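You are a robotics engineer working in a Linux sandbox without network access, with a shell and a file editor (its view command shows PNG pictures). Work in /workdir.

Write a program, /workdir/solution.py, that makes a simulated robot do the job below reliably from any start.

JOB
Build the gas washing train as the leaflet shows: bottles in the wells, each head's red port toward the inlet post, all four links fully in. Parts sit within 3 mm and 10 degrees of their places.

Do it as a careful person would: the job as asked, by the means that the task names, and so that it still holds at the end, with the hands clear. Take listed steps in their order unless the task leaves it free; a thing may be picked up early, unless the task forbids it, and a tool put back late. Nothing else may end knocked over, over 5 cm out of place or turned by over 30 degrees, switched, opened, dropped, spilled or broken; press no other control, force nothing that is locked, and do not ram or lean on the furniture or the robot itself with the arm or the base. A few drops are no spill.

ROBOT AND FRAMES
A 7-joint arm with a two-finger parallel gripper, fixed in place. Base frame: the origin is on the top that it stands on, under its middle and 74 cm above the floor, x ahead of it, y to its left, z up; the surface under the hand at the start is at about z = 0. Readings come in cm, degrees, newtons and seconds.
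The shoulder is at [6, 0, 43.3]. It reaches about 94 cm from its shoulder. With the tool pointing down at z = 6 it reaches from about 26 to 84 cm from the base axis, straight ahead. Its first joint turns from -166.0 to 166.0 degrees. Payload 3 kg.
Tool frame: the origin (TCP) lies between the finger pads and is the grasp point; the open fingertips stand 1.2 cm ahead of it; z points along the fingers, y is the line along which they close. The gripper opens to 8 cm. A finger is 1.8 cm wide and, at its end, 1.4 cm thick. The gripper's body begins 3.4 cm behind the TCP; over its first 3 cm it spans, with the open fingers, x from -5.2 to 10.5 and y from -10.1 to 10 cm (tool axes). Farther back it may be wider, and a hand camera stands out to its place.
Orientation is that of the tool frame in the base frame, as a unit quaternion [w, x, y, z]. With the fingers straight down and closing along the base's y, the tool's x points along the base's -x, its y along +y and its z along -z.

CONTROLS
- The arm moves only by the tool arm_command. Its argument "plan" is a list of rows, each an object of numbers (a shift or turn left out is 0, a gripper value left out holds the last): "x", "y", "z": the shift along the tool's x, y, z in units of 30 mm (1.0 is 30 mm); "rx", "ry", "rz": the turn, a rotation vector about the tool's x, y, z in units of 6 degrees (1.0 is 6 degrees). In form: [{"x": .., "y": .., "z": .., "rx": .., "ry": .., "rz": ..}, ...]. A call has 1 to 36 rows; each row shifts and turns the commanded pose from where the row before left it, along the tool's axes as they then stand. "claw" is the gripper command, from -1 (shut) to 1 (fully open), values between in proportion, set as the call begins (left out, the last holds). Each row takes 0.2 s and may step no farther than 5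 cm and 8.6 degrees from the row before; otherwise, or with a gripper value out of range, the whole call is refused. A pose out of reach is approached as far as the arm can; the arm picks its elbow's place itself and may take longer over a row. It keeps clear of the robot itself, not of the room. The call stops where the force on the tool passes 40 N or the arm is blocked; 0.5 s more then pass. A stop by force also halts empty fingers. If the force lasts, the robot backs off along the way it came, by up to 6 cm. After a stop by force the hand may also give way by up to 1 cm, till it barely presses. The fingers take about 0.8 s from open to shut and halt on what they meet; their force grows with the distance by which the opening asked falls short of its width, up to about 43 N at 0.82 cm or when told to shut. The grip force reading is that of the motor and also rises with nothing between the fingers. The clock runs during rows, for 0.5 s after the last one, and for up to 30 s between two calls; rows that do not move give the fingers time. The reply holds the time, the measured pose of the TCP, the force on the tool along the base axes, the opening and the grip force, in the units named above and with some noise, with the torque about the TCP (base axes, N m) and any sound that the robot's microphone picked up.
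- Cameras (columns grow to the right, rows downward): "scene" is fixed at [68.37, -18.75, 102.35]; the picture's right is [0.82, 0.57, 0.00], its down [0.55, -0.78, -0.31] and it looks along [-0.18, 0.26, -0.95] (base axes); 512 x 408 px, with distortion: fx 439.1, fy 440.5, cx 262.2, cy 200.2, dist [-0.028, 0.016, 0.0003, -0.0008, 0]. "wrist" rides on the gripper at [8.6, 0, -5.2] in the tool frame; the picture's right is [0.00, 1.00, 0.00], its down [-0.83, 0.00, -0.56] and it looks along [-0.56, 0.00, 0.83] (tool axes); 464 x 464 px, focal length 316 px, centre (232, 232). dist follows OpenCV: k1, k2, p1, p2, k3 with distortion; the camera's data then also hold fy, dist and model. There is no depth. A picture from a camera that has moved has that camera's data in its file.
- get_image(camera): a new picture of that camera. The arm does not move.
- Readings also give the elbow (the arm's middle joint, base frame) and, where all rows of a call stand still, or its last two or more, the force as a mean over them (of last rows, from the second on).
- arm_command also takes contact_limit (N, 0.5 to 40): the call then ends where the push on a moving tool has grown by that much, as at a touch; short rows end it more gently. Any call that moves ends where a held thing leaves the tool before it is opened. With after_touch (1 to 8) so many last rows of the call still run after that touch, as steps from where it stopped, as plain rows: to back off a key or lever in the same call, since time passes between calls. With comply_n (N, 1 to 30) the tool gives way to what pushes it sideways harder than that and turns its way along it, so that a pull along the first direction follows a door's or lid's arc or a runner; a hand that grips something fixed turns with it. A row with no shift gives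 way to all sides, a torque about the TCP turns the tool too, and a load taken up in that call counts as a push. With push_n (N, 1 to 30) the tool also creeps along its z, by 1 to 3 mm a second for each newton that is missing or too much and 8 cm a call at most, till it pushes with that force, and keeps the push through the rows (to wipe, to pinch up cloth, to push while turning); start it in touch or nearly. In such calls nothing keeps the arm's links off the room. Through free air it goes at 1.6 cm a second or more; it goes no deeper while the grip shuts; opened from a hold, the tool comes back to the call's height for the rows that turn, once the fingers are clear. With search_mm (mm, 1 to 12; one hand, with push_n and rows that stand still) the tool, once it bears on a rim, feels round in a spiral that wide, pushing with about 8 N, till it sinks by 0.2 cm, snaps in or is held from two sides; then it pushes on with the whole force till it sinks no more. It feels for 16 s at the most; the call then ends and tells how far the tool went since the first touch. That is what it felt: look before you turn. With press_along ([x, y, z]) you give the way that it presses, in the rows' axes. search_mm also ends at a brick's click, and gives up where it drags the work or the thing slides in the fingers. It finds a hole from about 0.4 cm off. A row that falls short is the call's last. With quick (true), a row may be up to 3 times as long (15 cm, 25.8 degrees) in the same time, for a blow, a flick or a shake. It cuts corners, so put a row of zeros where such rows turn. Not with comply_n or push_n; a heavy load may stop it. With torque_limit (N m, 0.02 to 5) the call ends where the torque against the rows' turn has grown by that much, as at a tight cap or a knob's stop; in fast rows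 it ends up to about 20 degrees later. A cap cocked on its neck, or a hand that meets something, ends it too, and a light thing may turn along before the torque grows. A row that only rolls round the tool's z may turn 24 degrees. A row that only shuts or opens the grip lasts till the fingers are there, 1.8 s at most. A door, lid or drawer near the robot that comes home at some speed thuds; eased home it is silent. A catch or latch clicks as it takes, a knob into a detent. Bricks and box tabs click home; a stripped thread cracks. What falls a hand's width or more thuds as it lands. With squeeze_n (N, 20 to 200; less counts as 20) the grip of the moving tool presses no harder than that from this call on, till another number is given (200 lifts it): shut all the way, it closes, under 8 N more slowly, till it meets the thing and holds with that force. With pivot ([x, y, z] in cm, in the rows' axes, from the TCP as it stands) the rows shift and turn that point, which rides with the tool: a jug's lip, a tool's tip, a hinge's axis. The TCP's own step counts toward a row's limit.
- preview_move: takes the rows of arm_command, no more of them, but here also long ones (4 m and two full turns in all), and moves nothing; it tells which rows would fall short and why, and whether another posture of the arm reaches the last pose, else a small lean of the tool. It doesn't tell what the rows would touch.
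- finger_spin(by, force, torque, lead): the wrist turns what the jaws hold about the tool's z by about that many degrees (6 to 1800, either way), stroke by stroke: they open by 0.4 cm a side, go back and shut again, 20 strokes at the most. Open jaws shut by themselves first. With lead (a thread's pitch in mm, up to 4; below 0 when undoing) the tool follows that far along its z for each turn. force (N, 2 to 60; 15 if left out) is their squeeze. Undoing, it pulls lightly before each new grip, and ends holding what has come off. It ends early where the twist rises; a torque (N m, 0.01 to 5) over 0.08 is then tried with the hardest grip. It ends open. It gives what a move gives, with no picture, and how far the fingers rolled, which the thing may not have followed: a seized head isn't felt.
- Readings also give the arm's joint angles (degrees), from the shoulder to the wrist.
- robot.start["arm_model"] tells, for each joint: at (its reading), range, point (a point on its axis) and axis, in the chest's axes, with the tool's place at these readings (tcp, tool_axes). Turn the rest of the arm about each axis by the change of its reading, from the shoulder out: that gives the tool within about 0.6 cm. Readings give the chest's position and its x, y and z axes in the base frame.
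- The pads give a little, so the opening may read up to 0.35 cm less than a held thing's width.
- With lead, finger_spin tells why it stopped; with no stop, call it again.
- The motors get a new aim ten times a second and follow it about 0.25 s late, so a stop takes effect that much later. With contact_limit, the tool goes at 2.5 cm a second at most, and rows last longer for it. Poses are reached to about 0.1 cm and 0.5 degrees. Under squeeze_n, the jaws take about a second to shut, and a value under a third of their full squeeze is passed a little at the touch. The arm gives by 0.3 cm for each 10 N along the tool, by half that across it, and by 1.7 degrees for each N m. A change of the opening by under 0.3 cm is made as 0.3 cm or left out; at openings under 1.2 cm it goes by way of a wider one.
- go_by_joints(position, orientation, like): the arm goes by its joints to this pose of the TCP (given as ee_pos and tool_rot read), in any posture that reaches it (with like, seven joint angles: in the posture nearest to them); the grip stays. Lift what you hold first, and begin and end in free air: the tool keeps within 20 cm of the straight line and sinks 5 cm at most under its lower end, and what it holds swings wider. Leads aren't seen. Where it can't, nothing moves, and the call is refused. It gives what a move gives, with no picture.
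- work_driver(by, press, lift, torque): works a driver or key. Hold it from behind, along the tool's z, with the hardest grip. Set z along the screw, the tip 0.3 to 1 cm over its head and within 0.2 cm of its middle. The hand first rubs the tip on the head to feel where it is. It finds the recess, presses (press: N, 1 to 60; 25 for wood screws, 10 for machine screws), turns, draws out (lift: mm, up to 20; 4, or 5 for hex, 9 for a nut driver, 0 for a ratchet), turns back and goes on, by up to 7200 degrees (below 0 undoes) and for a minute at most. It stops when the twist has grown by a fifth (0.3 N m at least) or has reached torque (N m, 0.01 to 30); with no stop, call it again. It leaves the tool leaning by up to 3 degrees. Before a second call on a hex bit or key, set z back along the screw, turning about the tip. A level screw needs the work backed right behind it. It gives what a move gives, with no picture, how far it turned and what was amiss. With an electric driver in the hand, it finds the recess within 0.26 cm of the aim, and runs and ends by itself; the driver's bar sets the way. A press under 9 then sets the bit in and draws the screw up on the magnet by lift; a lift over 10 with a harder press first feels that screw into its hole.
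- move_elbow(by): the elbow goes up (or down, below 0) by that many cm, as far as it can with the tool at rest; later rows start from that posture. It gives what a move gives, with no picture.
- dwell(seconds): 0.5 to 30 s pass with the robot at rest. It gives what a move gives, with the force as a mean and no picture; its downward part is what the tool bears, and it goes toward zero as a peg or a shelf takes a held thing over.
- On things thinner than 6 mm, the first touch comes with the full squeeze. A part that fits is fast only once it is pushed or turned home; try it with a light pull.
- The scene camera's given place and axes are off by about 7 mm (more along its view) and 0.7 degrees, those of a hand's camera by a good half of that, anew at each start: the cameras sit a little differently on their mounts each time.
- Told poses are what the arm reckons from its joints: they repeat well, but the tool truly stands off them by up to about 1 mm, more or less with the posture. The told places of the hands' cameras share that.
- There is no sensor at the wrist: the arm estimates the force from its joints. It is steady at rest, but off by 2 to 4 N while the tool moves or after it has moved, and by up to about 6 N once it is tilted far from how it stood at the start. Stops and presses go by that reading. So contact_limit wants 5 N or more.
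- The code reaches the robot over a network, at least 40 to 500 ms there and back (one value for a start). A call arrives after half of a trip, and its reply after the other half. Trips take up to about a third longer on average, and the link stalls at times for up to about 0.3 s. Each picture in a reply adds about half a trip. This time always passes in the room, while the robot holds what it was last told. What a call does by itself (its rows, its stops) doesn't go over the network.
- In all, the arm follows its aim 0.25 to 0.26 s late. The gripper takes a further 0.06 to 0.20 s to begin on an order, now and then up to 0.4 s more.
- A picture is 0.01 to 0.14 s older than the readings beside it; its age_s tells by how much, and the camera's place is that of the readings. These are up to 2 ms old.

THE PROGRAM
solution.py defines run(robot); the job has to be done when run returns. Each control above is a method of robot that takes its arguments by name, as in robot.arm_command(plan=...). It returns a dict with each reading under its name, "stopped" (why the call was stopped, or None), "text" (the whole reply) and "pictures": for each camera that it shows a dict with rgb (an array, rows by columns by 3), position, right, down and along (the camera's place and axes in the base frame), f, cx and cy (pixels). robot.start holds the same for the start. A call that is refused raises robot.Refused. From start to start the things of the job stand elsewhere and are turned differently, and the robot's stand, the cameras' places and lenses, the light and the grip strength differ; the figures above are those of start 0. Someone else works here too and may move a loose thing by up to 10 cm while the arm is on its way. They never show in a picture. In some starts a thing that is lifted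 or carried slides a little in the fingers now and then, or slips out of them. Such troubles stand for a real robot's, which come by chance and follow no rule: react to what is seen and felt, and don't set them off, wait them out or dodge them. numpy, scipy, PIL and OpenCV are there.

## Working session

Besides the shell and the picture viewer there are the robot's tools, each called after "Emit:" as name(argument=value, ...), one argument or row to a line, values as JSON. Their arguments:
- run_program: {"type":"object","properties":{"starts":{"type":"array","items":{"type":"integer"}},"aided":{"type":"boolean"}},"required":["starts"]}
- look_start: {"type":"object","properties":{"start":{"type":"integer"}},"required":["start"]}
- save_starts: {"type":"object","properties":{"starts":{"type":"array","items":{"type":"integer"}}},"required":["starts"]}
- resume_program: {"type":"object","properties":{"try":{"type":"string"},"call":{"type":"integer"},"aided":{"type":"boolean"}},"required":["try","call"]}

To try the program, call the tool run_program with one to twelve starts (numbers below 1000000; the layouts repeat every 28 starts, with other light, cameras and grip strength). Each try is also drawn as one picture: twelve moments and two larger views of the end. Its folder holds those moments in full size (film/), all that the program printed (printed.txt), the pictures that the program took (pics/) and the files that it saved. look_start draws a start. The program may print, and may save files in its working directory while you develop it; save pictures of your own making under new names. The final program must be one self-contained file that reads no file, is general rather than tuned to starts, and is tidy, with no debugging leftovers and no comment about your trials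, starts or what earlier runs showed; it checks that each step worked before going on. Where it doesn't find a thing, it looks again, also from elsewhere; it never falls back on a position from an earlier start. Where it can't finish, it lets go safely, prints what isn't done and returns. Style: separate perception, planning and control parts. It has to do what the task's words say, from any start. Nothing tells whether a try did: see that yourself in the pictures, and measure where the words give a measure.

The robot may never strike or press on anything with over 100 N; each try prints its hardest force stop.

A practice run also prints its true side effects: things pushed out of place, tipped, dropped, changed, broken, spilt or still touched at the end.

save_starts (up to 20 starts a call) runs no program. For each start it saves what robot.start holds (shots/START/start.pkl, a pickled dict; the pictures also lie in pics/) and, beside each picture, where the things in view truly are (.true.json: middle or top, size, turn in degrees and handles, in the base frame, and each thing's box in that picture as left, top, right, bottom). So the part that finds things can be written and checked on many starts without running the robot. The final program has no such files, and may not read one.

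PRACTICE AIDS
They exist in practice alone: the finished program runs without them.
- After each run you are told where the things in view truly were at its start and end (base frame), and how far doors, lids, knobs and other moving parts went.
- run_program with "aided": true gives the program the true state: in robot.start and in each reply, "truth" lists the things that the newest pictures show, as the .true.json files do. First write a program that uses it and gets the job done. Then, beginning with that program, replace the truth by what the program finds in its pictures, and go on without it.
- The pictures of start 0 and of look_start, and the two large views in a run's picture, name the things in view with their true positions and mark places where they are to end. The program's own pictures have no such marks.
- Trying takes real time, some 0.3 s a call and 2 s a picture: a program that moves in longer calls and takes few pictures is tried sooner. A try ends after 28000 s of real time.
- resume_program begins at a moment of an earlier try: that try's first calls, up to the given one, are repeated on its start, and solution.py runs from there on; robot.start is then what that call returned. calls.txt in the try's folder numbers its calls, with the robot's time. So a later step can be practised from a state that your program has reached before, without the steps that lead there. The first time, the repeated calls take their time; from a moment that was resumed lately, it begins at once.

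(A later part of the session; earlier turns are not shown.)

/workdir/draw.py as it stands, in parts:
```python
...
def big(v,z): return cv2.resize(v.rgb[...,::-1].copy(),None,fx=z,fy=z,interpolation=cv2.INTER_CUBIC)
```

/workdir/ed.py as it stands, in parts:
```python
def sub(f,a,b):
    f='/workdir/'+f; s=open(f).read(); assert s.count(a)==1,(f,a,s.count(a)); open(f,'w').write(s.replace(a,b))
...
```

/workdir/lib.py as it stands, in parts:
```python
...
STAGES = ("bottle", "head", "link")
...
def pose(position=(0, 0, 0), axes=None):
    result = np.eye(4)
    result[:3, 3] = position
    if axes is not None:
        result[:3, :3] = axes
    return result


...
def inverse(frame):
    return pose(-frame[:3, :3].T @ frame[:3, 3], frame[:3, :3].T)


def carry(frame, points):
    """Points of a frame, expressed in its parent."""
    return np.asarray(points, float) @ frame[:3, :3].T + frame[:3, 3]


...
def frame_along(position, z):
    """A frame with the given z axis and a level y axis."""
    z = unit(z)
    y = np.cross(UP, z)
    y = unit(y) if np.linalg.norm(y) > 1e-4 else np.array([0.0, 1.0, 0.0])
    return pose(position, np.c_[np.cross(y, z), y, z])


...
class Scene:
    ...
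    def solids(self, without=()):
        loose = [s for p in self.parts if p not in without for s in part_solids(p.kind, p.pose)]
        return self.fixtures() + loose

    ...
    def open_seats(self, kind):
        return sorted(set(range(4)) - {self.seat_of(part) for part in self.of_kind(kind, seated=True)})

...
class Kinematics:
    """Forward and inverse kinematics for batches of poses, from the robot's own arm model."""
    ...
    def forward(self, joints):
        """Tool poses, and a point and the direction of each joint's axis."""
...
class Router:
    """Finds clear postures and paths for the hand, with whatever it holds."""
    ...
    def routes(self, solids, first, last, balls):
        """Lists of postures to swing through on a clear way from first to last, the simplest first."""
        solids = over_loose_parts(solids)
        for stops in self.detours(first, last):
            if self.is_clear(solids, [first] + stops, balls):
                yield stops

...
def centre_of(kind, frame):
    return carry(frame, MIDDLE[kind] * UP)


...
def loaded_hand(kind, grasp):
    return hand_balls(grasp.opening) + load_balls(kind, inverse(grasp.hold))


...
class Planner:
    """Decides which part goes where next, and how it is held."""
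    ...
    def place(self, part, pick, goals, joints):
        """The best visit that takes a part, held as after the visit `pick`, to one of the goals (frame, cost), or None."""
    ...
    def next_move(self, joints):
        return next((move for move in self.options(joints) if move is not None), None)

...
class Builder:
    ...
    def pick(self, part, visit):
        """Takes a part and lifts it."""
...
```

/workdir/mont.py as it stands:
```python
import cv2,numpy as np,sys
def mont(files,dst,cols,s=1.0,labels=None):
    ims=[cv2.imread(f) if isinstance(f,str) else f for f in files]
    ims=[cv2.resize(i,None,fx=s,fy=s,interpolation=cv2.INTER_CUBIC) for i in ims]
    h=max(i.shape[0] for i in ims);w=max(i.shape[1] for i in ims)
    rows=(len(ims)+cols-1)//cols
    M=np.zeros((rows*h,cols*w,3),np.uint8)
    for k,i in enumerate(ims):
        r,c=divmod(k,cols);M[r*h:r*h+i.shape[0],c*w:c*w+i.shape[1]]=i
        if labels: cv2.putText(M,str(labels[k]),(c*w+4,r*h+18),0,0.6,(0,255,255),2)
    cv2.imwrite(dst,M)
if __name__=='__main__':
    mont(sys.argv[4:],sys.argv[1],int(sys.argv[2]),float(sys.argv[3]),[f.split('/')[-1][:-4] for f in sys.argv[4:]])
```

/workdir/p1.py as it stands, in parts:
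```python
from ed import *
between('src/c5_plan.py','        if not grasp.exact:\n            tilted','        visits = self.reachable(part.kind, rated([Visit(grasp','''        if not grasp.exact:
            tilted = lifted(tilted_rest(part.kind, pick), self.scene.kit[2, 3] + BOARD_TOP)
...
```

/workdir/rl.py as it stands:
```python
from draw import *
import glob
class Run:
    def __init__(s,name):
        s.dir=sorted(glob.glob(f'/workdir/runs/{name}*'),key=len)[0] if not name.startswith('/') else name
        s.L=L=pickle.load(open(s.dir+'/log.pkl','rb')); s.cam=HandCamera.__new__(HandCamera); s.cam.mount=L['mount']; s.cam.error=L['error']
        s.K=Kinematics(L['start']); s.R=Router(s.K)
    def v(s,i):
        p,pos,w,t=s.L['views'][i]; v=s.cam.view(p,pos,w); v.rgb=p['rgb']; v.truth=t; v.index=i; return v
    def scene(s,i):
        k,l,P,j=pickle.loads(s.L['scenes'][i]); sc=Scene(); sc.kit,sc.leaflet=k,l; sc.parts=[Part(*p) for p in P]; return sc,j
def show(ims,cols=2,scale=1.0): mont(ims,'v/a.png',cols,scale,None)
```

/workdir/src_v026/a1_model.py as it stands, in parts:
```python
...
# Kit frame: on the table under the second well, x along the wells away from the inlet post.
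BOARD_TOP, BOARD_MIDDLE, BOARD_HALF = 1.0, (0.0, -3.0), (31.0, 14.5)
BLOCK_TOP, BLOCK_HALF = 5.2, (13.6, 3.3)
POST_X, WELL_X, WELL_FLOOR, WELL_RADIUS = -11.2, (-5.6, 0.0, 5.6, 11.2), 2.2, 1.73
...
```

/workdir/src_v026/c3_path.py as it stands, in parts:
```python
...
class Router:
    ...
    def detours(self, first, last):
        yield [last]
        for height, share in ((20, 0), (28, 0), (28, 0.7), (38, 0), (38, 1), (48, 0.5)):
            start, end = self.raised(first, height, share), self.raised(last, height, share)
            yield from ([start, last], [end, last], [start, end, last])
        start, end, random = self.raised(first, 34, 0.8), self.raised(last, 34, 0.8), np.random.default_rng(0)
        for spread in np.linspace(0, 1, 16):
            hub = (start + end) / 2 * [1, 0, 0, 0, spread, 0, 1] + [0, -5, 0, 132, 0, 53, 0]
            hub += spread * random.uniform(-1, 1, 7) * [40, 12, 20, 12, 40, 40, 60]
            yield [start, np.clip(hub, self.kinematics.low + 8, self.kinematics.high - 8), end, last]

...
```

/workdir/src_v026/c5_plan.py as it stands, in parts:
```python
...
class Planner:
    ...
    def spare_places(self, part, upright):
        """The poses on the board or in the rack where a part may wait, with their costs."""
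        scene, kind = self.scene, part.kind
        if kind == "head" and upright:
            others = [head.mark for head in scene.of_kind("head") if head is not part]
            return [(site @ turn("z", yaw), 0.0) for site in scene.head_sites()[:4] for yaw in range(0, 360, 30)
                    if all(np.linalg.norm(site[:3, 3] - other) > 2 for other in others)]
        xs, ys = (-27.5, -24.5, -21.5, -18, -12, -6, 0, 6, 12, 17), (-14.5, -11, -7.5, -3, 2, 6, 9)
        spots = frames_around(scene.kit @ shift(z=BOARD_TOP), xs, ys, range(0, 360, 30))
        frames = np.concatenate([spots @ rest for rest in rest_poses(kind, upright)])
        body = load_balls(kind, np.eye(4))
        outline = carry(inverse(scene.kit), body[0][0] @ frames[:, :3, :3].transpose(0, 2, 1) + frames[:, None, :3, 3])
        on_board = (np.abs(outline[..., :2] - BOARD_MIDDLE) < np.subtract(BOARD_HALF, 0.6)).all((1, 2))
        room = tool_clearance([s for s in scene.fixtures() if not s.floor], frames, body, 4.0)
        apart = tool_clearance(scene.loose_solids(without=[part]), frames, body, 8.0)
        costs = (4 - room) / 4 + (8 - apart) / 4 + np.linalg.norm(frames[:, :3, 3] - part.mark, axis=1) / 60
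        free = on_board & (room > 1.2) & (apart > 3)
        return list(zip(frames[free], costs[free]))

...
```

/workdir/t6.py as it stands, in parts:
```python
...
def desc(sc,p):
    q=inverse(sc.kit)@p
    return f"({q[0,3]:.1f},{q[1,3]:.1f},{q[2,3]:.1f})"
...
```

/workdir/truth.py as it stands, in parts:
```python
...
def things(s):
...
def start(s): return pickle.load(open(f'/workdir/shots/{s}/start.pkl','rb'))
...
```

View /workdir/v/a.png

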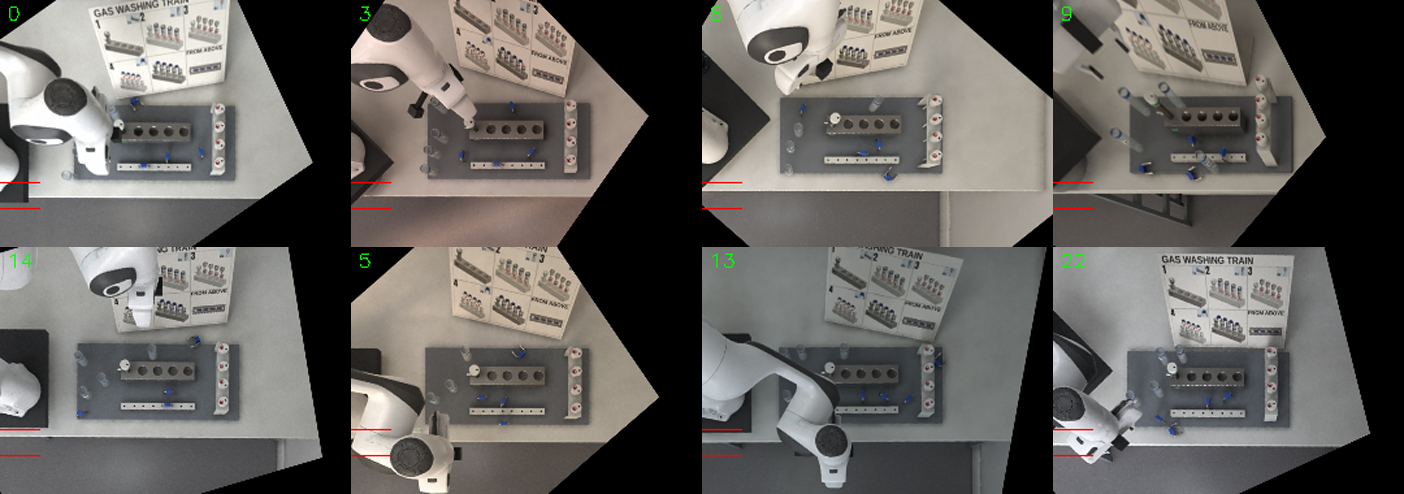

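```bash
cd /workdir; export OMP_NUM_THREADS=1; cat t6.py; grep -h "MOVE.*PARK" runs/02[167]_*/dev.txt | sed -E 's/.*MOVE [0-9]+ (\w+) \(([^)]*)\) PARK \(([^)]*)\) *(PINCH)?.*/\1 \3 \4/' | awk '{printf "%s %.0f %.0f %s %s\n",$1,$2,$3,($5=="t0.0"?"up":"lie"),$7}' | sort | uniq -c | sort -k1 -n -r | head -40
cat > t52.py <<'E'
from truth import *
import glob,re
MID={'link':2.25,'bottle':4.3,'head':-4.5}; NM={'link':'tube link','bottle':'gas washing bottle','head':'bottle head'}
for f in sorted(glob.glob('runs/02*/log.pkl')):
    L=pickle.load(open(f,'rb')); s=int(f.split('start')[1].split('/')[0].split('_')[0])
    if not isinstance(L,dict) or not L.get('scenes'): continue
    k,l,P,j=pickle.loads(L['scenes'][0]); T=things(s)
    for p in P:
        c=carry(p[1],[0,0,MID[p[0]]]); d=[np.linalg.norm(c-t['centre']) for t in T if t['name']==NM[p[0]]]
        if min(d)>0.8: print(f[5:-8],p[0],c.round(1),'nearest',round(min(d),1),'of',len(d))
E
python3 t52.py
```

```text
from truth import *
import sys,time,os
TW=float(os.environ.get("TW",0))
def desc(sc,p):
    q=inverse(sc.kit)@p
    return f"({q[0,3]:.1f},{q[1,3]:.1f},{q[2,3]:.1f})"
def lean(T): return angle_between(T[:3,2],-UP)
def sim(s,sc,verbose=True):
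    sc.suspects=[]; K=Kinematics(start(s)); R=Router(K); P=Planner(R,sc); q=np.array(start(s)['joint angles'],float)
    n=0; t00=time.time()
    while any(sc.open_seats(k) for k in STAGES) and n<30:
        t0=time.time(); m=P.next_move(q)
        if m is None: pickle.dump((sc,q),open(f'scenes/stuck{s}.pkl','wb')); print(s,'STUCK',[(p.kind,desc(sc,p.pose),round(p.tilt)) for p in sc.parts if not p.seated],flush=True); return False
        g=m.pick.grasp; sol=sc.solids(without=[m.part]); hb=hand_balls(g.opening)
        r1=next(R.routes(sc.solids(),q,m.pick.joints,hb),None); r2=next(R.routes(sol,m.pick.joints,m.place.joints,hb+load_balls(m.part.kind,inverse(g.hold))),None)
        if (verbose and (not m.seats or not m.part.upright or m.cost>5.5)) or r1 is None or r2 is None:
            print(s,n,m.part.kind,desc(sc,m.part.pose),'t%.0f'%m.part.tilt,'->','SEAT' if m.seats else desc(sc,m.place.frame),'' if g.exact else 'PINCH o%.1f s%.2f a%.0f'%(g.opening,m.pick.slant,pose_gap(m.pick.frame,m.part.pose)[1]),'w%.1f'%g.width,
              'lean %.0f/%.0f'%(lean(m.pick.tool),lean(m.place.tool)),'c %.1f %.1f'%(m.pick.cost,m.place.cost),'r',r1 and len(r1),r2 and len(r2),'%.0fs'%(time.time()-t0),flush=True)
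        p=m.part; p.pose=m.place.frame; p.moves+=1; p.seated=m.seats; p.level=True; q=m.place.joints; n+=1
        if p.kind=='bottle' and not p.upright: p.pose=frame_along(p.pose[:3,3],p.pose[:3,2])
    print(s,'done',n,'moves %.0fs'%(time.time()-t00),flush=True); return True
if __name__=='__main__':
    for s in map(int,sys.argv[1:]): sim(s,pickle.load(open(f'scenes/{s}.pkl','rb')))
     17 link -18 -8 up 
     13 link -23 -9 lie PINCH
     12 link -22 -12 lie PINCH
     10 link 12 9 up 
     10 link -18 6 up 
      9 link -18 -14 up 
      6 link 12 9 up PINCH
      5 link 6 -8 up 
      4 link -18 9 up PINCH
      4 link -18 9 up 
      4 bottle -28 -9 lie PINCH
      4 bottle -27 -4 lie PINCH
      3 link -26 -10 lie PINCH
      3 link -23 -6 lie PINCH
      3 link -22 6 up 
      2 link 6 -8 up PINCH
      2 link -6 -8 up 
      2 link -28 9 up 
      2 link -22 2 up 
      2 link -18 -8 up PINCH
      2 link -18 -14 up PINCH
      2 bottle -28 10 lie PINCH
      2 bottle -28 -7 lie PINCH
      2 bottle -27 -15 lie PINCH
      2 bottle -24 -7 lie PINCH
      2 bottle -24 -4 lie PINCH
      2 bottle -18 2 lie PINCH
      2 bottle -17 9 lie PINCH
      1 link -28 6 up PINCH
      1 link -28 6 up 
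      1 link -28 -5 lie PINCH
      1 link -27 -14 lie PINCH
      1 link -24 -0 lie PINCH
      1 link -22 6 up PINCH
      1 link -22 -9 lie PINCH
      1 link -22 -14 up 
      1 link -22 -11 up 
      1 link -22 -0 lie PINCH
      1 link -20 1 lie PINCH
      1 link -20 0 lie PINCH
027_start150 bottle [32.9 17.   5.4] nearest 17.5 of 3
```

```bash
cd /workdir; export OMP_NUM_THREADS=1; cat > t53.py <<'E'
from t6 import *
rng=np.random.default_rng(0); U=rng.random(400); A=rng.random(400)*2*np.pi
def fall(sc,p,kind):
    h=max(p[2]-1,0); d=U*((1.0*h+3) if kind=='link' else 0.4*h); q=p+np.c_[d*np.cos(A),d*np.sin(A),0*d]
    k=carry(inverse(sc.kit),q)
    return ((k[:,1]<-24)|((q[:,0]<15)&(q[:,1]>-14)&(q[:,1]<23))).mean()
def sim(s,sc):
    sc.suspects=[]; K=Kinematics(start(s)); R=Router(K); P=Planner(R,sc); q=np.array(start(s)['joint angles'],float)
    n=0; t00=time.time(); tot=0
    while any(sc.open_seats(k) for k in STAGES) and n<30:
        m=P.next_move(q)
        if m is None: print(s,'STUCK'); return
        g=m.pick.grasp; sol=sc.solids(without=[m.part]); kind=m.part.kind
        r2=next(R.routes(sol,m.pick.joints,m.place.joints,loaded_hand(kind,g)),None); stops=[m.pick.joints]+r2
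        J=np.concatenate([np.linspace(a,b,int(np.abs(b-a).max()/5)+2) for a,b in zip(stops,stops[1:])])
        pts=np.array([centre_of(kind,T@inverse(g.hold)) for T in K.forward(J)[0]]); a=centre_of(kind,m.pick.frame)
        lift=np.mean([fall(sc,a+(pts[0]-a)*t,kind) for t in (.4,.7,1)]); sw=np.mean([fall(sc,p,kind) for p in pts])
        risk=100*0.05*(0.6*lift+0.4*sw); tot+=risk; kp=carry(inverse(sc.kit),pts)
        if risk>0.15 or not m.seats: print(s,n,kind,desc(sc,m.part.pose),'t%.0f'%m.part.tilt,'->','SEAT' if m.seats else desc(sc,m.place.frame),'' if g.exact else 'PINCH','c %.1f %.1f'%(m.pick.cost,m.place.cost),'r',len(r2),'z %.0f..%.0f ymin %.0f'%(kp[0,2],kp[:,2].max(),kp[:,1].min()),'risk %.2f'%risk,flush=True)
        p=m.part; p.pose=m.place.frame; p.moves+=1; p.seated=m.seats; p.level=True; q=m.place.joints; n+=1
        if p.kind=='bottle' and not p.upright: p.pose=frame_along(p.pose[:3,3],p.pose[:3,2])
    print(s,'done',n,'moves %.0fs'%(time.time()-t00),'RISK %.2f%%'%tot,flush=True)
for s in map(int,sys.argv[1:]): sim(s,pickle.load(open(f'scenes/{s}.pkl','rb')))
E
ls scenes | tr '\n' ' '; (python3 t53.py 0 2 5 8 9 > o1.txt &  python3 t53.py 10 14 15 20 22 > o2.txt; wait); cat o1.txt o2.txt
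```

```text
0.pkl 1.pkl 10.pkl 11.pkl 12.pkl 13.pkl 14.pkl 15.pkl 16.pkl 17.pkl 18.pkl 19.pkl 2.pkl 20.pkl 21.pkl 23.pkl 24.pkl 5.pkl 6.pkl 7.pkl 8.pkl 9.pkl stuck1.pkl stuck13.pkl stuck17.pkl stuck20.pkl stuck23.pkl stuck24.pkl stuck7.pkl stuck9.pkl 
Still running in the background as job /tmp/bash_jobs.1000/527d54f9cb38 (pid 10517).
```

```bash
cd /workdir; cat o1.txt o2.txt; cat /tmp/bash_jobs.1000/527d54f9cb38/stderr | tail -3
```

```text
0 0 link (17.6,-7.4,1.0) t0 -> (12.0,9.0,1.0) PINCH c 2.5 1.8 r 3 z 13..19 ymin -7 risk 0.01
0 12 link (-6.0,10.3,1.6) t100 -> (-27.5,-5.3,1.6) PINCH c 3.4 2.0 r 2 z 12..19 ymin -3 risk 0.00
0 13 link (-27.5,-5.3,1.6) t90 -> (-18.0,-7.5,1.0)  c 1.1 1.5 r 3 z 11..19 ymin -8 risk 0.03
0 done 15 moves 181s RISK 0.21%
2 0 link (6.8,-7.3,1.0) t0 -> (12.0,9.0,1.0)  c 0.8 1.4 r 2 z 13..19 ymin -7 risk 0.02
2 1 link (-2.4,-8.2,1.0) t0 -> (-18.0,9.0,1.0)  c 1.8 1.9 r 3 z 13..19 ymin -8 risk 0.02
2 12 link (-4.3,-15.2,1.0) t0 -> SEAT  c 0.1 0.1 r 1 z 13..19 ymin -15 risk 0.25
2 13 link (30.9,-11.2,1.6) t90 -> (-22.7,-9.0,1.6) PINCH c 6.2 2.5 r 2 z 12..20 ymin -16 risk 0.31
2 14 link (-22.7,-9.0,1.6) t90 -> (-18.0,-14.5,1.0)  c 1.1 3.3 r 3 z 11..19 ymin -15 risk 0.22
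2 15 link (-18.0,-14.5,1.0) t0 -> SEAT  c 1.0 0.1 r 1 z 13..19 ymin -14 risk 0.19
2 done 16 moves 71s RISK 1.10%
5 1 bottle (-31.9,-19.5,1.8) t91 -> (-27.5,10.3,2.6) PINCH c 2.4 3.6 r 2 z 12..20 ymin -22 risk 0.28
5 2 bottle (-27.5,10.3,2.6) t90 -> (-27.5,9.0,1.0)  c 2.2 2.7 r 2 z 12..18 ymin 6 risk 0.00
5 11 link (-1.4,-17.3,1.0) t0 -> SEAT  c 0.1 0.1 r 1 z 13..19 ymin -17 risk 0.44
5 12 link (-9.3,-7.9,1.0) t0 -> (-18.0,9.0,1.0) PINCH c 1.2 0.6 r 3 z 13..20 ymin -8 risk 0.02
5 14 link (2.8,11.6,1.6) t90 -> (-21.5,-12.2,1.6) PINCH c 2.1 1.9 r 3 z 11..20 ymin -15 risk 0.14
5 15 link (-21.5,-12.2,1.6) t90 -> (-18.0,9.0,1.0)  c 1.1 1.5 r 3 z 11..19 ymin -15 risk 0.16
5 done 17 moves 239s RISK 1.04%
8 0 link (-0.1,-10.4,1.0) t0 -> (-18.0,-14.5,1.0)  c 0.2 1.9 r 2 z 13..19 ymin -15 risk 0.19
8 11 link (-18.0,-14.5,1.0) t0 -> SEAT  c 0.3 0.1 r 1 z 13..19 ymin -14 risk 0.17
8 12 link (12.6,-16.5,0.9) t91 -> (-26.8,-14.5,1.6) PINCH c 2.5 2.0 r 2 z 13..19 ymin -19 risk 0.74
8 13 link (-26.8,-14.5,1.6) t90 -> (-18.0,-7.5,1.0)  c 0.8 1.3 r 3 z 11..19 ymin -15 risk 0.22
8 done 15 moves 46s RISK 1.42%
9 10 link (-21.6,-16.4,1.3) t83 -> (-22.7,-9.0,1.6) PINCH c 2.0 1.2 r 2 z 11..19 ymin -17 risk 0.42
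9 11 link (-22.7,-9.0,1.6) t90 -> (-18.0,-7.5,1.0)  c 0.9 1.3 r 3 z 11..19 ymin -11 risk 0.17
9 13 link (-4.1,-17.6,0.7) t84 -> (-26.8,-14.5,1.6) PINCH c 1.7 1.9 r 3 z 12..19 ymin -19 risk 0.69
9 14 link (-26.8,-14.5,1.6) t90 -> (-18.0,-7.5,1.0)  c 0.8 1.3 r 3 z 11..19 ymin -15 risk 0.28
9 done 16 moves 57s RISK 1.72%
10 9 link (7.2,-17.6,1.6) t90 -> (-26.5,-9.8,1.6) PINCH c 2.5 2.2 r 2 z 11..19 ymin -16 risk 0.30
10 10 link (-26.5,-9.8,1.6) t90 -> (-18.0,-14.5,1.0)  c 0.9 3.3 r 3 z 11..19 ymin -15 risk 0.21
10 11 link (-18.0,-14.5,1.0) t0 -> SEAT  c 1.0 0.1 r 1 z 13..19 ymin -14 risk 0.19
10 12 link (6.7,-5.7,1.0) t0 -> (-18.0,6.0,1.0) PINCH c 4.2 1.4 r 3 z 13..28 ymin -6 risk 0.06
10 14 link (0.4,-5.9,1.0) t0 -> (-18.0,9.0,1.0) PINCH c 2.2 1.2 r 3 z 13..20 ymin -6 risk 0.01
10 done 16 moves 367s RISK 0.79%
14 0 link (4.2,-7.6,1.0) t0 -> (-18.0,9.0,1.0)  c 0.3 1.4 r 2 z 13..19 ymin -8 risk 0.01
14 11 link (-28.8,-15.8,1.0) t0 -> SEAT  c 1.4 0.4 r 2 z 13..27 ymin -20 risk 0.59
14 12 link (11.6,11.6,1.0) t92 -> (-26.8,-14.5,1.6) PINCH c 2.8 2.3 r 3 z 12..20 ymin -15 risk 0.16
14 13 link (-26.8,-14.5,1.6) t90 -> (-18.0,-14.5,1.0)  c 0.8 3.3 r 3 z 11..19 ymin -15 risk 0.32
14 14 link (-18.0,-14.5,1.0) t0 -> SEAT  c 1.0 0.1 r 1 z 13..19 ymin -14 risk 0.19
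14 done 15 moves 137s RISK 1.35%
15 0 link (2.3,-7.0,1.0) t0 -> (-18.0,6.0,1.0)  c 0.8 0.8 r 3 z 13..19 ymin -7 risk 0.01
15 1 link (-6.4,-9.4,1.0) t0 -> (-27.5,9.0,1.0)  c 1.4 1.2 r 3 z 13..19 ymin -9 risk 0.05
15 12 link (2.3,9.9,1.6) t90 -> (-20.3,0.0,1.6) PINCH c 1.8 1.7 r 3 z 11..19 ymin 2 risk 0.01
15 13 link (-20.3,0.0,1.6) t90 -> (-18.0,-7.5,1.0)  c 1.0 1.3 r 3 z 11..19 ymin -8 risk 0.09
15 15 link (-25.1,-17.0,1.0) t92 -> (-26.8,-14.5,1.6) PINCH c 3.0 1.6 r 2 z 12..19 ymin -19 risk 0.73
15 16 link (-26.8,-14.5,1.6) t90 -> (-18.0,-7.5,1.0)  c 0.8 1.3 r 3 z 11..19 ymin -15 risk 0.28
15 done 18 moves 177s RISK 1.20%
20 0 link (-3.5,-6.3,1.0) t0 -> (12.0,9.0,1.0)  c 4.4 1.6 r 2 z 13..18 ymin -6 risk 0.01
20 11 link (-15.8,-16.4,1.5) t102 -> (-22.6,-9.0,1.6) PINCH c 2.0 1.4 r 2 z 11..19 ymin -19 risk 0.68
20 12 link (-22.6,-9.0,1.6) t90 -> (-18.0,-7.5,1.0)  c 1.1 1.5 r 3 z 11..19 ymin -11 risk 0.14
20 14 link (15.2,-17.8,1.6) t90 -> (-21.5,-12.2,1.6) PINCH c 2.9 1.9 r 3 z 11..25 ymin -17 risk 0.49
20 15 link (-21.5,-12.2,1.6) t90 -> (-18.0,-7.5,1.0)  c 1.1 1.5 r 3 z 11..19 ymin -15 risk 0.28
20 done 17 moves 86s RISK 1.75%
    for s in map(int,sys.argv[1:]): sim(s,pickle.load(open(f'scenes/{s}.pkl','rb')))
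                                                      ~~~~^^^^^^^^^^^^^^^^^^^^^^^^
FileNotFoundError: [Errno 2] No such file or directory: 'scenes/22.pkl'
```

```bash
cd /workdir; export OMP_NUM_THREADS=1; python3 - <<'E'
from ed import *
sub('src/a1_model.py','''BOARD_TOP, BOARD_MIDDLE, BOARD_HALF = 1.0, (0.0, -3.0), (31.0, 14.5)
''','''BOARD_TOP, BOARD_MIDDLE, BOARD_HALF, TABLE_EDGE_Y = 1.0, (0.0, -3.0), (31.0, 14.5), -24.0
''')
sub('src/c5_plan.py','''        costs = (4 - room) / 4 + (8 - apart) / 4 + np.linalg.norm(frames[:, :3, 3] - part.mark, axis=1) / 60
''','''        costs = (4 - room) / 4 + (8 - apart) / 4 + np.linalg.norm(frames[:, :3, 3] - part.mark, axis=1) / 60
        costs += np.maximum(22 - (outline[..., 1].mean(1) - TABLE_EDGE_Y), 0) / 4  # from there it could fall off
''')
sub('src/c3_path.py','for height, share in ((20, 0), (28, 0),','for height, share in ((0, 0), (20, 0), (28, 0),')
E
python3 build.py; (timeout 560 python3 t53.py 2 8 9 14 > o1.txt &  timeout 560 python3 t53.py 20 15 5 > o2.txt; wait); cat o1.txt o2.txt
```

```text
2 0 link (6.8,-7.3,1.0) t0 -> (12.0,9.0,1.0)  c 0.8 1.4 r 2 z 13..16 ymin -7 risk 0.01
2 1 link (-2.4,-8.2,1.0) t0 -> (-18.0,9.0,1.0)  c 1.8 1.9 r 3 z 13..19 ymin -8 risk 0.02
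2 12 link (-4.3,-15.2,1.0) t0 -> SEAT  c 0.1 0.1 r 1 z 13..19 ymin -15 risk 0.25
2 13 link (30.9,-11.2,1.6) t90 -> (-22.6,-5.5,1.6) PINCH c 6.2 4.1 r 2 z 12..19 ymin -16 risk 0.21
2 14 link (-22.6,-5.5,1.6) t90 -> (-18.0,6.0,1.0)  c 1.9 2.7 r 3 z 11..19 ymin -14 risk 0.13
2 done 16 moves 63s RISK 0.70%
8 0 link (-0.1,-10.4,1.0) t0 -> (-6.0,-7.5,1.0)  c 0.2 3.4 r 2 z 13..16 ymin -10 risk 0.02
8 12 link (12.6,-16.5,0.9) t91 -> (-21.5,-0.7,1.6) PINCH c 2.5 2.8 r 3 z 13..16 ymin -19 risk 0.55
8 13 link (-21.5,-0.7,1.6) t90 -> (-21.5,2.0,1.0)  c 1.4 2.1 r 3 z 11..19 ymin -3 risk 0.15
8 done 15 moves 35s RISK 0.83%
9 10 link (-4.1,-17.6,0.7) t84 -> (-21.5,-0.7,1.6) PINCH c 1.8 1.9 r 2 z 12..14 ymin -19 risk 0.42
9 11 link (-21.5,-0.7,1.6) t90 -> (-24.5,6.0,1.0)  c 1.2 1.5 r 3 z 11..19 ymin -3 risk 0.11
9 13 link (-21.6,-16.4,1.3) t83 -> (-23.4,0.0,1.6) PINCH c 2.4 1.4 r 2 z 11..14 ymin -17 risk 0.23
9 14 link (-23.4,0.0,1.6) t90 -> (-24.5,6.0,1.0)  c 1.3 1.3 r 3 z 11..16 ymin 2 risk 0.05
9 done 16 moves 57s RISK 0.88%
14 0 link (4.2,-7.6,1.0) t0 -> (-18.0,9.0,1.0)  c 0.3 1.4 r 2 z 13..16 ymin -8 risk 0.00
14 11 link (-28.8,-15.8,1.0) t0 -> SEAT  c 1.4 0.4 r 2 z 13..27 ymin -20 risk 0.59
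14 12 link (11.6,11.6,1.0) t92 -> (-22.7,-5.5,1.6) PINCH c 2.9 4.5 r 3 z 12..22 ymin -8 risk 0.01
14 13 link (-22.7,-5.5,1.6) t90 -> (-18.0,6.0,1.0)  c 2.1 2.7 r 3 z 11..19 ymin -14 risk 0.13
14 done 15 moves 148s RISK 0.81%
20 0 link (-3.5,-6.3,1.0) t0 -> (12.0,9.0,1.0)  c 4.4 1.6 r 2 z 13..16 ymin -6 risk 0.00
20 11 link (-15.8,-16.4,1.5) t102 -> (-27.5,-5.3,1.6) PINCH c 2.0 1.9 r 2 z 11..19 ymin -19 risk 0.60
20 12 link (-27.5,-5.3,1.6) t90 -> (-21.5,6.0,1.0)  c 1.2 1.6 r 3 z 11..16 ymin -3 risk 0.00
20 14 link (15.2,-17.8,1.6) t90 -> (-19.2,6.0,1.6) PINCH c 3.5 2.4 r 3 z 11..20 ymin -16 risk 0.28
20 15 link (-19.2,6.0,1.6) t90 -> (-18.0,6.0,1.0)  c 1.7 1.6 r 3 z 11..16 ymin 4 risk 0.00
20 done 17 moves 90s RISK 0.96%
15 0 link (2.3,-7.0,1.0) t0 -> (-18.0,6.0,1.0)  c 0.8 0.8 r 3 z 13..19 ymin -7 risk 0.01
15 1 link (-6.4,-9.4,1.0) t0 -> (-27.5,9.0,1.0)  c 1.4 1.2 r 3 z 13..19 ymin -9 risk 0.05
15 12 link (2.3,9.9,1.6) t90 -> (-20.3,0.0,1.6) PINCH c 1.8 1.7 r 3 z 11..19 ymin 2 risk 0.01
15 13 link (-20.3,0.0,1.6) t90 -> (-24.5,2.0,1.0)  c 1.0 1.6 r 3 z 11..16 ymin 2 risk 0.04
15 15 link (-25.1,-17.0,1.0) t92 -> (-20.3,0.0,1.6) PINCH c 3.0 2.0 r 3 z 12..15 ymin -19 risk 0.60
15 16 link (-20.3,0.0,1.6) t90 -> (-24.5,2.0,1.0)  c 1.1 1.6 r 3 z 11..16 ymin 2 risk 0.04
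15 done 18 moves 184s RISK 0.83%
5 1 bottle (-31.9,-19.5,1.8) t91 -> (-27.5,10.3,2.6) PINCH c 2.4 3.6 r 3 z 12..15 ymin -22 risk 0.21
5 2 bottle (-27.5,10.3,2.6) t90 -> (-27.5,9.0,1.0)  c 2.2 2.7 r 2 z 12..18 ymin 6 risk 0.00
5 11 link (-1.4,-17.3,1.0) t0 -> SEAT  c 0.1 0.1 r 1 z 13..19 ymin -17 risk 0.44
5 12 link (-9.3,-7.9,1.0) t0 -> (-18.0,9.0,1.0) PINCH c 1.2 0.6 r 3 z 13..20 ymin -8 risk 0.02
5 14 link (2.8,11.6,1.6) t90 -> (-27.5,-5.3,1.6) PINCH c 2.1 2.3 r 3 z 11..20 ymin -3 risk 0.00
5 15 link (-27.5,-5.3,1.6) t90 -> (-18.0,9.0,1.0)  c 1.1 1.3 r 3 z 11..19 ymin -3 risk 0.01
5 done 17 moves 224s RISK 0.68%
```

```bash
cd /workdir; export OMP_NUM_THREADS=1; grep -H LANDED runs/017_*/dev.txt | cut -c1-330; cat src/b1_view.py | sed -n 1,130p; sed -n 100,160p src/b2_fit.py
```

```text
runs/017_start12/dev.txt: 210.8 #138 LANDED [29.7  -6.27  5.51] 180 62.0 [1.0, 10.0] views 35 42
runs/017_start12/dev.txt: 251.2 #165 LANDED [18.7  -4.56  5.31] 13 -36.0 [0.4, 10.2] views 44 51
runs/017_start12/dev.txt: 292.5 #193 LANDED [10.2  -2.05 10.31] 55 -5.0 [5.8, 14.9] views 53 60
runs/017_start12/dev.txt: 332.9 #219 LANDED [ 23.69 -11.27   9.41] 50 12.0 [4.7, 14.1] views 62 69
runs/017_start25/dev.txt: 228.8 #149 LANDED [11.13 -0.08  8.25] 0 52.0 [3.8, 12.8] views 38 45
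runs/017_start25/dev.txt: 267.8 #176 LANDED [ 22.02 -10.69   5.65] 151 171.0 [0.7, 10.8] views 47 54
runs/017_start25/dev.txt: 309.1 #203 LANDED [22.66 -0.87  5.45] 138 -160.0 [0.8, 10.2] views 56 63
runs/017_start25/dev.txt: 349.6 #231 LANDED [ 16.5  -11.68   2.55] 89 -49.0 [0.2, 5.1] views 65 72
runs/017_start27/dev.txt: 220.9 #145 LANDED [20.74  7.09  2.65] 89 163.0 [0.2, 5.1] views 38 45
runs/017_start27/dev.txt: 257.8 #171 LANDED [23.16 -6.48  7.65] 18 -86.0 [2.7, 12.4] views 47 54
runs/017_start27/dev.txt: 296.7 #198 LANDED [20.82  2.92  5.75] 171 154.0 [0.9, 10.5] views 56 63
runs/017_start27/dev.txt: 335.5 #225 LANDED [22.02 -0.97  5.65] 145 139.0 [0.8, 10.5] views 65 72
runs/017_start3/dev.txt: 210.9 #146 LANDED [17.19  5.31  2.54] 90 -84.0 [0.7, 4.6] views 35 42
runs/017_start3/dev.txt: 238.5 #166 LANDED ? 44 48
runs/017_start3/dev.txt: 283.7 #195 LANDED [ 20.53 -13.57   1.64] 72 104.0 [-1.7, 5.4] views 50 57
runs/017_start3/dev.txt: 311.0 #215 LANDED ? 59 63
# ======================================================================================
# Perception
# ======================================================================================


def camera_pose(picture):
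    axes = Rotation.from_matrix(np.c_[picture["right"], picture["down"], picture["along"]])
    return pose(picture["position"], axes.as_matrix())


class View:
    """A picture, its camera, and the colour channels that the searches use."""

    def __init__(self, picture, told=None):
        self.told = camera_pose(picture) if told is None else told
        self.correct(np.zeros(6))
        self.focal = np.array([picture["f"], picture.get("fy", picture["f"])])
        self.centre = np.array([picture["cx"], picture["cy"]])
        self.distortion = picture.get("dist")
        rgb = cv2.GaussianBlur(np.asarray(picture["rgb"], np.float32), (0, 0), 0.6)
        self.size = np.array(rgb.shape[1::-1])
        bright = rgb[rgb.mean(2) > np.percentile(rgb.mean(2), 70)]
        tint = np.median(bright / bright.mean(1, keepdims=True), axis=0)
        red, green, blue = cv2.split(rgb / tint.astype(np.float32))
        self.grey = np.log((red + green + blue) / 3 + 12)
        self.light = (red + green + blue) / 3 / np.median(bright)
        self.blue_mask = np.clip(6 * (blue - np.maximum(red, green)) / (blue + 25) - 0.4, 0, 1)
        self.red_mask = np.clip(6 * (red - np.maximum(green, blue)) / (red + 25) - 0.5, 0, 1)
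        self.blue_edge = (blue - (red + green) / 2) / np.median(bright)
        self.red_edge = (red - (green + blue) / 2) / np.median(bright)
        self.busy = np.clip(np.hypot(*np.gradient(self.grey)), 0, 0.08) / 0.08
        self.hidden = np.zeros(self.grey.shape, np.uint8)

    def correct(self, error):
        """Applies the camera's error on its mount: a shift and a turn in its own axes."""
        self.pose = self.told @ nudge(error)
        self.eye = self.pose[:3, 3]

    def project(self, points, camera=None):
        camera = self.pose if camera is None else camera
        local = (np.asarray(points, float) - camera[:3, 3]) @ camera[:3, :3]
        flat = local[..., :2] / np.maximum(local[..., 2:], 0.5)
        if self.distortion is not None:
            k1, k2, p1, p2, k3 = self.distortion
            x, y = np.clip(flat[..., 0], -1.2, 1.2), np.clip(flat[..., 1], -1.2, 1.2)
            r = x * x + y * y
            gain = 1 + r * (k1 + r * (k2 + r * k3))
            flat = np.stack([x * gain + 2 * p1 * x * y + p2 * (r + 2 * x * x),
                             y * gain + p1 * (r + 2 * y * y) + 2 * p2 * x * y], -1)
        return np.where(local[..., 2:] > 0.5, flat * self.focal + self.centre, -1000.0)

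    def ray(self, pixels):
        flat = (np.asarray(pixels, float) - self.centre) / self.focal
        return unit(np.concatenate([flat, np.ones(flat.shape[:-1] + (1,))], -1) @ self.pose[:3, :3].T)

    def scale(self, point):
        """Pixels per cm at a point."""
        return self.focal[0] / max((point - self.eye) @ self.pose[:3, 2], 1.0)

    def covers(self, pixels):
        return ((pixels > 2) & (pixels < self.size - 3)).all(-1)

    def shows(self, pixels):
        inside = self.covers(pixels)
        index = np.where(inside[..., None], np.rint(pixels), 0).astype(int)
        return inside & (self.hidden[index[..., 1], index[..., 0]] == 0)

    def sees(self, points, solids):
        """Which points are in the picture with nothing in front of them."""
        result = self.shows(self.project(points))
        for solid in solids:
            result &= ~solid.hides(self.eye, points)
        return result

    def without_fingers(self):
        """The view for what lies between the fingers, which they can't hide."""
        view = copy.copy(self)
        view.hidden = np.zeros_like(self.hidden)
        return view

    def hide(self, points):
        """Marks the convex outline of the points as hidden."""
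        cv2.fillConvexPoly(self.hidden, cv2.convexHull(np.rint(self.project(points)).astype(np.int32)), 1)


class HandCamera:
    """Turns pictures from the hand's camera into views that agree with the arm's readings."""

    def __init__(self, picture, tool):
        self.mount = inverse(tool) @ camera_pose(picture)
        self.error = None

    def view(self, picture, position, opening):
        tool = pose(position, camera_pose(picture)[:3, :3] @ self.mount[:3, :3].T)
        view = View(picture, tool @ self.mount)
        view.tool, slack = tool, 0.5
        if self.error is not None:
            view.correct(self.error)
            slack = 0.1
        for side, (near, far) in itertools.product((-1, 1), ((0, 4), (4, 8))):
            profile = ((-slack, 1.2), (1.4 + slack, 1.2), (-slack, -0.7), (1.5 + slack, -0.7),
                       (0.5 - slack, -0.6), (2.0 + slack, -0.6), (0.8 - slack, -3.4), (2.8 + slack, -2.3))[near:far]
            view.hide(carry(tool, [(x, side * (opening / 2 + y), z + slack)
                                   for x in (-0.95 - slack, 0.95 + slack) for y, z in profile]))
        return view


def disc(radius):
    return cv2.getStructuringElement(cv2.MORPH_ELLIPSE, (2 * int(np.ceil(radius)) + 1,) * 2)


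def sample(image, pixels):
    return map_coordinates(image, [pixels[..., 1], pixels[..., 0]], order=1, mode="nearest")


def evidence(views, images, frames, points):
    """For each frame, the mean of the images at its points, summed over the views."""
    placed = np.asarray(points, float) @ frames[:, :3, :3].transpose(0, 2, 1) + frames[:, None, :3, 3]
    total = np.zeros(len(frames))
    for view, image in zip(views, images):
        pixels = view.project(placed)
        total += (sample(image, pixels) * view.shows(pixels)).mean(1)
    return total


def frames_around(frame, xs, ys, yaws):
    shifts = np.array([shift(x, y) for x in xs for y in ys])
    return (frame @ shifts[:, None] @ np.array([turn("z", yaw) for yaw in yaws])).reshape(-1, 4, 4)



def kit_outlines(view, kit, reach):
    """The strip's holes, the wells and the inlet post's top in a picture."""
    holes = joined([ring(STRIP_HOLE_RADIUS, (x, STRIP_Y, STRIP_TOP), 12) for x in STRIP_HOLES])
    wells = joined([ring(WELL_RADIUS, (x, 0, BLOCK_TOP), 16) for x in WELL_X])
    return [trace_outline(view, view.light, kit, holes, reach, "rise", 0.08),
            trace_outline(view, view.light, kit, wells, reach, "step", 0.025),
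            trace_outline(view, view.light, kit, top_rim(view, kit, (POST_X, 0, TRAIN_TOP)), reach, "fall", 0.08)]


def top_rim(view, frame, centre):
    """The far half of a head's top edge, which stands out against what lies behind it."""
    points, tangents, spokes = ring(HEAD_RADIUS - 0.02, centre - 0.04 * UP, 36)
    far = (unit(carry(inverse(frame), view.eye) - points) * spokes).sum(1) < 0
    return points[far], tangents[far], spokes[far]


def match_strip(view, kit):
    """The kit's frame as this picture alone puts the strip's holes, or None if it shows too few."""
    holes = np.array([(x, STRIP_Y, STRIP_TOP) for x in STRIP_HOLES])
    holes = holes[view.shows(view.project(carry(kit, holes)))]
    if len(holes) < 4:
        return None
    steps = np.arange(-1.4, 1.41, 0.1)
    frames = [kit @ shift(x, y + STRIP_Y) @ turn("z", yaw) @ shift(y=-STRIP_Y)
              for x in steps for y in steps for yaw in np.arange(-2, 2.1, 0.5)]
    probe = holes[:, None] + np.r_[[[0, 0, 0]], circle(0.65, 6)]
    grey = sample(view.grey, view.project(np.array([carry(frame, probe) for frame in frames])))
    depth = np.clip(grey[..., 1:].min(-1) - grey[..., 0], 0, 1.2).sum(1)
    return frames[depth.argmax()] if depth.max() > 1.5 else None


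def calibrate(views, kit):
    """Fits the kit's frame and the error of the hand camera's mount together, to pictures from many sides."""
    holes = np.array([(x, STRIP_Y, STRIP_TOP) for x in STRIP_HOLES])
    outlines = []
    for view in views:
        matched = match_strip(view, kit)
        if matched is not None:
            pixels = view.project(carry(matched, holes))
            shown = view.shows(pixels)
            outlines += [Outline(view, holes[shown], np.tile(n, (shown.sum(), 1)), pixels[shown], 0) for n in np.eye(2)]
    if len(outlines) < 6:
        return None, None

    def misfit(x):
        frame, mount = kit @ nudge(x[6:]), nudge(x[:6])
        expected = x / [0.5, 0.5, 0.5, 0.5, 0.5, 0.5, 2, 2, 0.03, 0.01, 0.01, 2]
        return np.concatenate([o.misfit(frame, o.view.told @ mount) for o in outlines] + [expected])

    x = np.zeros(12)
    for reach in (0, 4, 2.5, 2):
        if reach:
            outlines = [o for view in views for o in kit_outlines(view, kit @ nudge(x[6:]), reach)]
        x = least_squares(misfit, x, loss="cauchy", f_scale=0.6 if reach else 3.0).x
        for view in views:
            view.correct(x[:6])
    return kit @ nudge(x[6:] * [1, 1, 1, 0, 0, 1]), x[:6]
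```

```bash
cd /workdir; export OMP_NUM_THREADS=1; sed -n '/development logging/,$p' runs/017_start3/solution.py | tail -50 | cut -c1-220 | tail -42; cat draw.py | head -30; cat > t54.py <<'E'
from rl import *
ims=[]
for n,idx in (('017_start3',(35,37,40)),('017_start27',(38,40,43)),('017_start25',(65,67,70))):
    r=Run(n)
    for i in idx: ims.append(big(r.v(i),1.0))
show(ims,3)
E
python3 t54.py
```

```text
    except Exception: _log(_tb.format_exc()); print(_tb.format_exc()[-600:])
    finally:
        b=_B['b']; _L['error']=b.lookout.camera.error; _L['kit']=b.scene.kit; _L['leaflet']=b.scene.leaflet; _L['mount']=b.lookout.camera.mount
        _L['start']={k:v for k,v in robot.start.items() if k!='pictures'}
        _pk.dump(_L,open('log.pkl','wb')); _log('END cpu %.0f'%_tm.process_time())


_rng=np.random.default_rng()
def _seat(self,move,_old=Builder.seat):
    if move.part.kind!='head': return _old(self,move)
    arm=self.arm; a=arm.aim; b=arm.kinematics.forward(move.place.joints)[0][0]; u=_rng.choice([0,_rng.uniform(.1,.9),_rng.uniform(.1,.9),_rng.uniform(.1,.9),1])
    if u==1: self.hover(move.place,self.grasp)
    elif u>0: self.glide(moved(a,(b[:3,3]-a[:3,3])*u+[0,0,max(0,b[2,3]-a[2,3])*(1-u)]))
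    _log('DROP',u,_d(arm.pose@inverse(self.grasp.hold)))
    arm.claw(4.2); part,self.held=self.held,None; part.pose=arm.pose@inverse(self.grasp.hold); self.lookout.forget(part)
    arm.robot.dwell(seconds=2); self.glide(lifted(arm.aim,8)); n0=len(_L['views'])
    kit=self.scene.kit; st=sorted(OVERVIEW+SURVEY,key=lambda s:np.linalg.norm((carry(kit,s[1])-part.mark)[:2]))
    self.lookout.tour(kit,st[:4]); arm.picture('scene'); T=[t for t in _B['truth'] if t['name']=='bottle head']
    for v in _L['views'][n0:]: T+=[t for t in v[3] if t['name']=='bottle head']
    known=_B.setdefault('known',[]); known+=[carry(p.pose,[0,0,-4.5]) for p in self.scene.of_kind('head')]
    T=[t for t in T if all(np.linalg.norm(k-t['centre'])>.5 for k in known)]
    if T:
        t=T[0]; known.append(np.array(t['centre'])); self.lookout.close_ups(np.array(t['centre'])); _log('LANDED',carry(inverse(kit),t['centre']),t['tilt'],t['yaw'],t['foot_top_z'],'views',n0,len(_L['views']))
    else: _log('LANDED ?',n0,len(_L['views']))
    if not self.scene.of_kind('head'): raise SystemError('done')
Builder.seat=_seat
Planner.would_be_shut_in=lambda s,l:False
Lookout.check_surroundings=lambda *a,**k:None
def _build(self,_old=Builder.build):
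    arm=self.arm; K=arm.kinematics
    for lean,z in ((0,2),(25,1.3),(40,1.3)):
      for slack in (1.0,.5,.25,.1):
        for r in np.arange(95,75,-.02):
            T=shift(r,0,z)@turn('y',-lean)@turn('z',180)@FINGERS_DOWN
            zz=T[:3,2]; p=T[:3,3]-21*zz-K.shoulder; al=p@zz
            if 71.9-np.hypot(al,np.linalg.norm(p-al*zz)-8.8)>slack: break
        T=T if (arm.pose[:3,0]@T[:3,0])>0 else T@turn('z',180)
        loc=inverse(arm.pose)@T; rv=Rotation.from_matrix(loc[:3,:3]).as_rotvec(degrees=True)
        rep=arm.robot.preview_move(plan=[dict(zip(('x','y','z','rx','ry','rz'),np.r_[loc[:3,3]/3,rv/6].tolist()))])
        _log('REACH',lean,slack,round(r,2),len(K.postures(T[None])[0]),rep['text'][:260])
    return _old(self)
Builder.build=_build
from truth import *
from mont import mont
def crops(V,parts,points=None,n=6,size=220,cm=12):
    ims=[]
    for i,p in enumerate(parts):
        c=carry(p.pose,[0,0,{'link':2.25,'bottle':4.3,'head':-1}[p.kind]]) if points is None else points[i]
        row=[]
        for v in V:
            if v.shows(v.project(c)) and len(row)<n:
                q=v.project(c); z=size/(cm*v.scale(c)); M=np.array([[z,0,size/2-z*q[0]],[0,z,size/2-z*q[1]]])
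                im=cv2.warpAffine(v.rgb[...,::-1].copy(),M,(size,size),flags=cv2.INTER_CUBIC)
                for o in part_outlines(p.kind,v,p.pose,.2,[]):
                    for x in o.pixels: cv2.circle(im,tuple(np.rint(x*z+M[:,2]).astype(int)),1,(0,0,255),-1)
                    for x in v.project(carry(p.pose,o.points)): cv2.circle(im,tuple(np.rint(x*z+M[:,2]).astype(int)),1,(0,255,0),-1)
                row.append(im)
        ims+=row+[np.zeros((size,size,3),np.uint8)]*(n-len(row))
    mont(ims,'v/a.png',n,1.0,None)
def wire(im,v,solids,z,col=(0,255,0)):
    for s in solids:
        if s.round: segs=[(a,b) for h in (-1,1) for C in [circle(s.half[0],24,(0,0,h*s.half[2]))] for a,b in zip(C,np.roll(C,1,0))]
        else:
            C=np.array(list(itertools.product((-1,1),repeat=3)))
            segs=[(a*s.half,b*s.half) for a in C for b in C if np.abs(a-b).sum()==2]
        for a,b in segs:
            P=v.project(carry(s.frame,np.linspace(a,b,8)))
            for p,q in zip(P,P[1:]):
                if np.abs(np.r_[p,q]).max()<999: cv2.line(im,tuple(np.rint(p*z+z/2-.5).astype(int)),tuple(np.rint(q*z+z/2-.5).astype(int)),col,1,cv2.LINE_AA)
def big(v,z): return cv2.resize(v.rgb[...,::-1].copy(),None,fx=z,fy=z,interpolation=cv2.INTER_CUBIC)
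```

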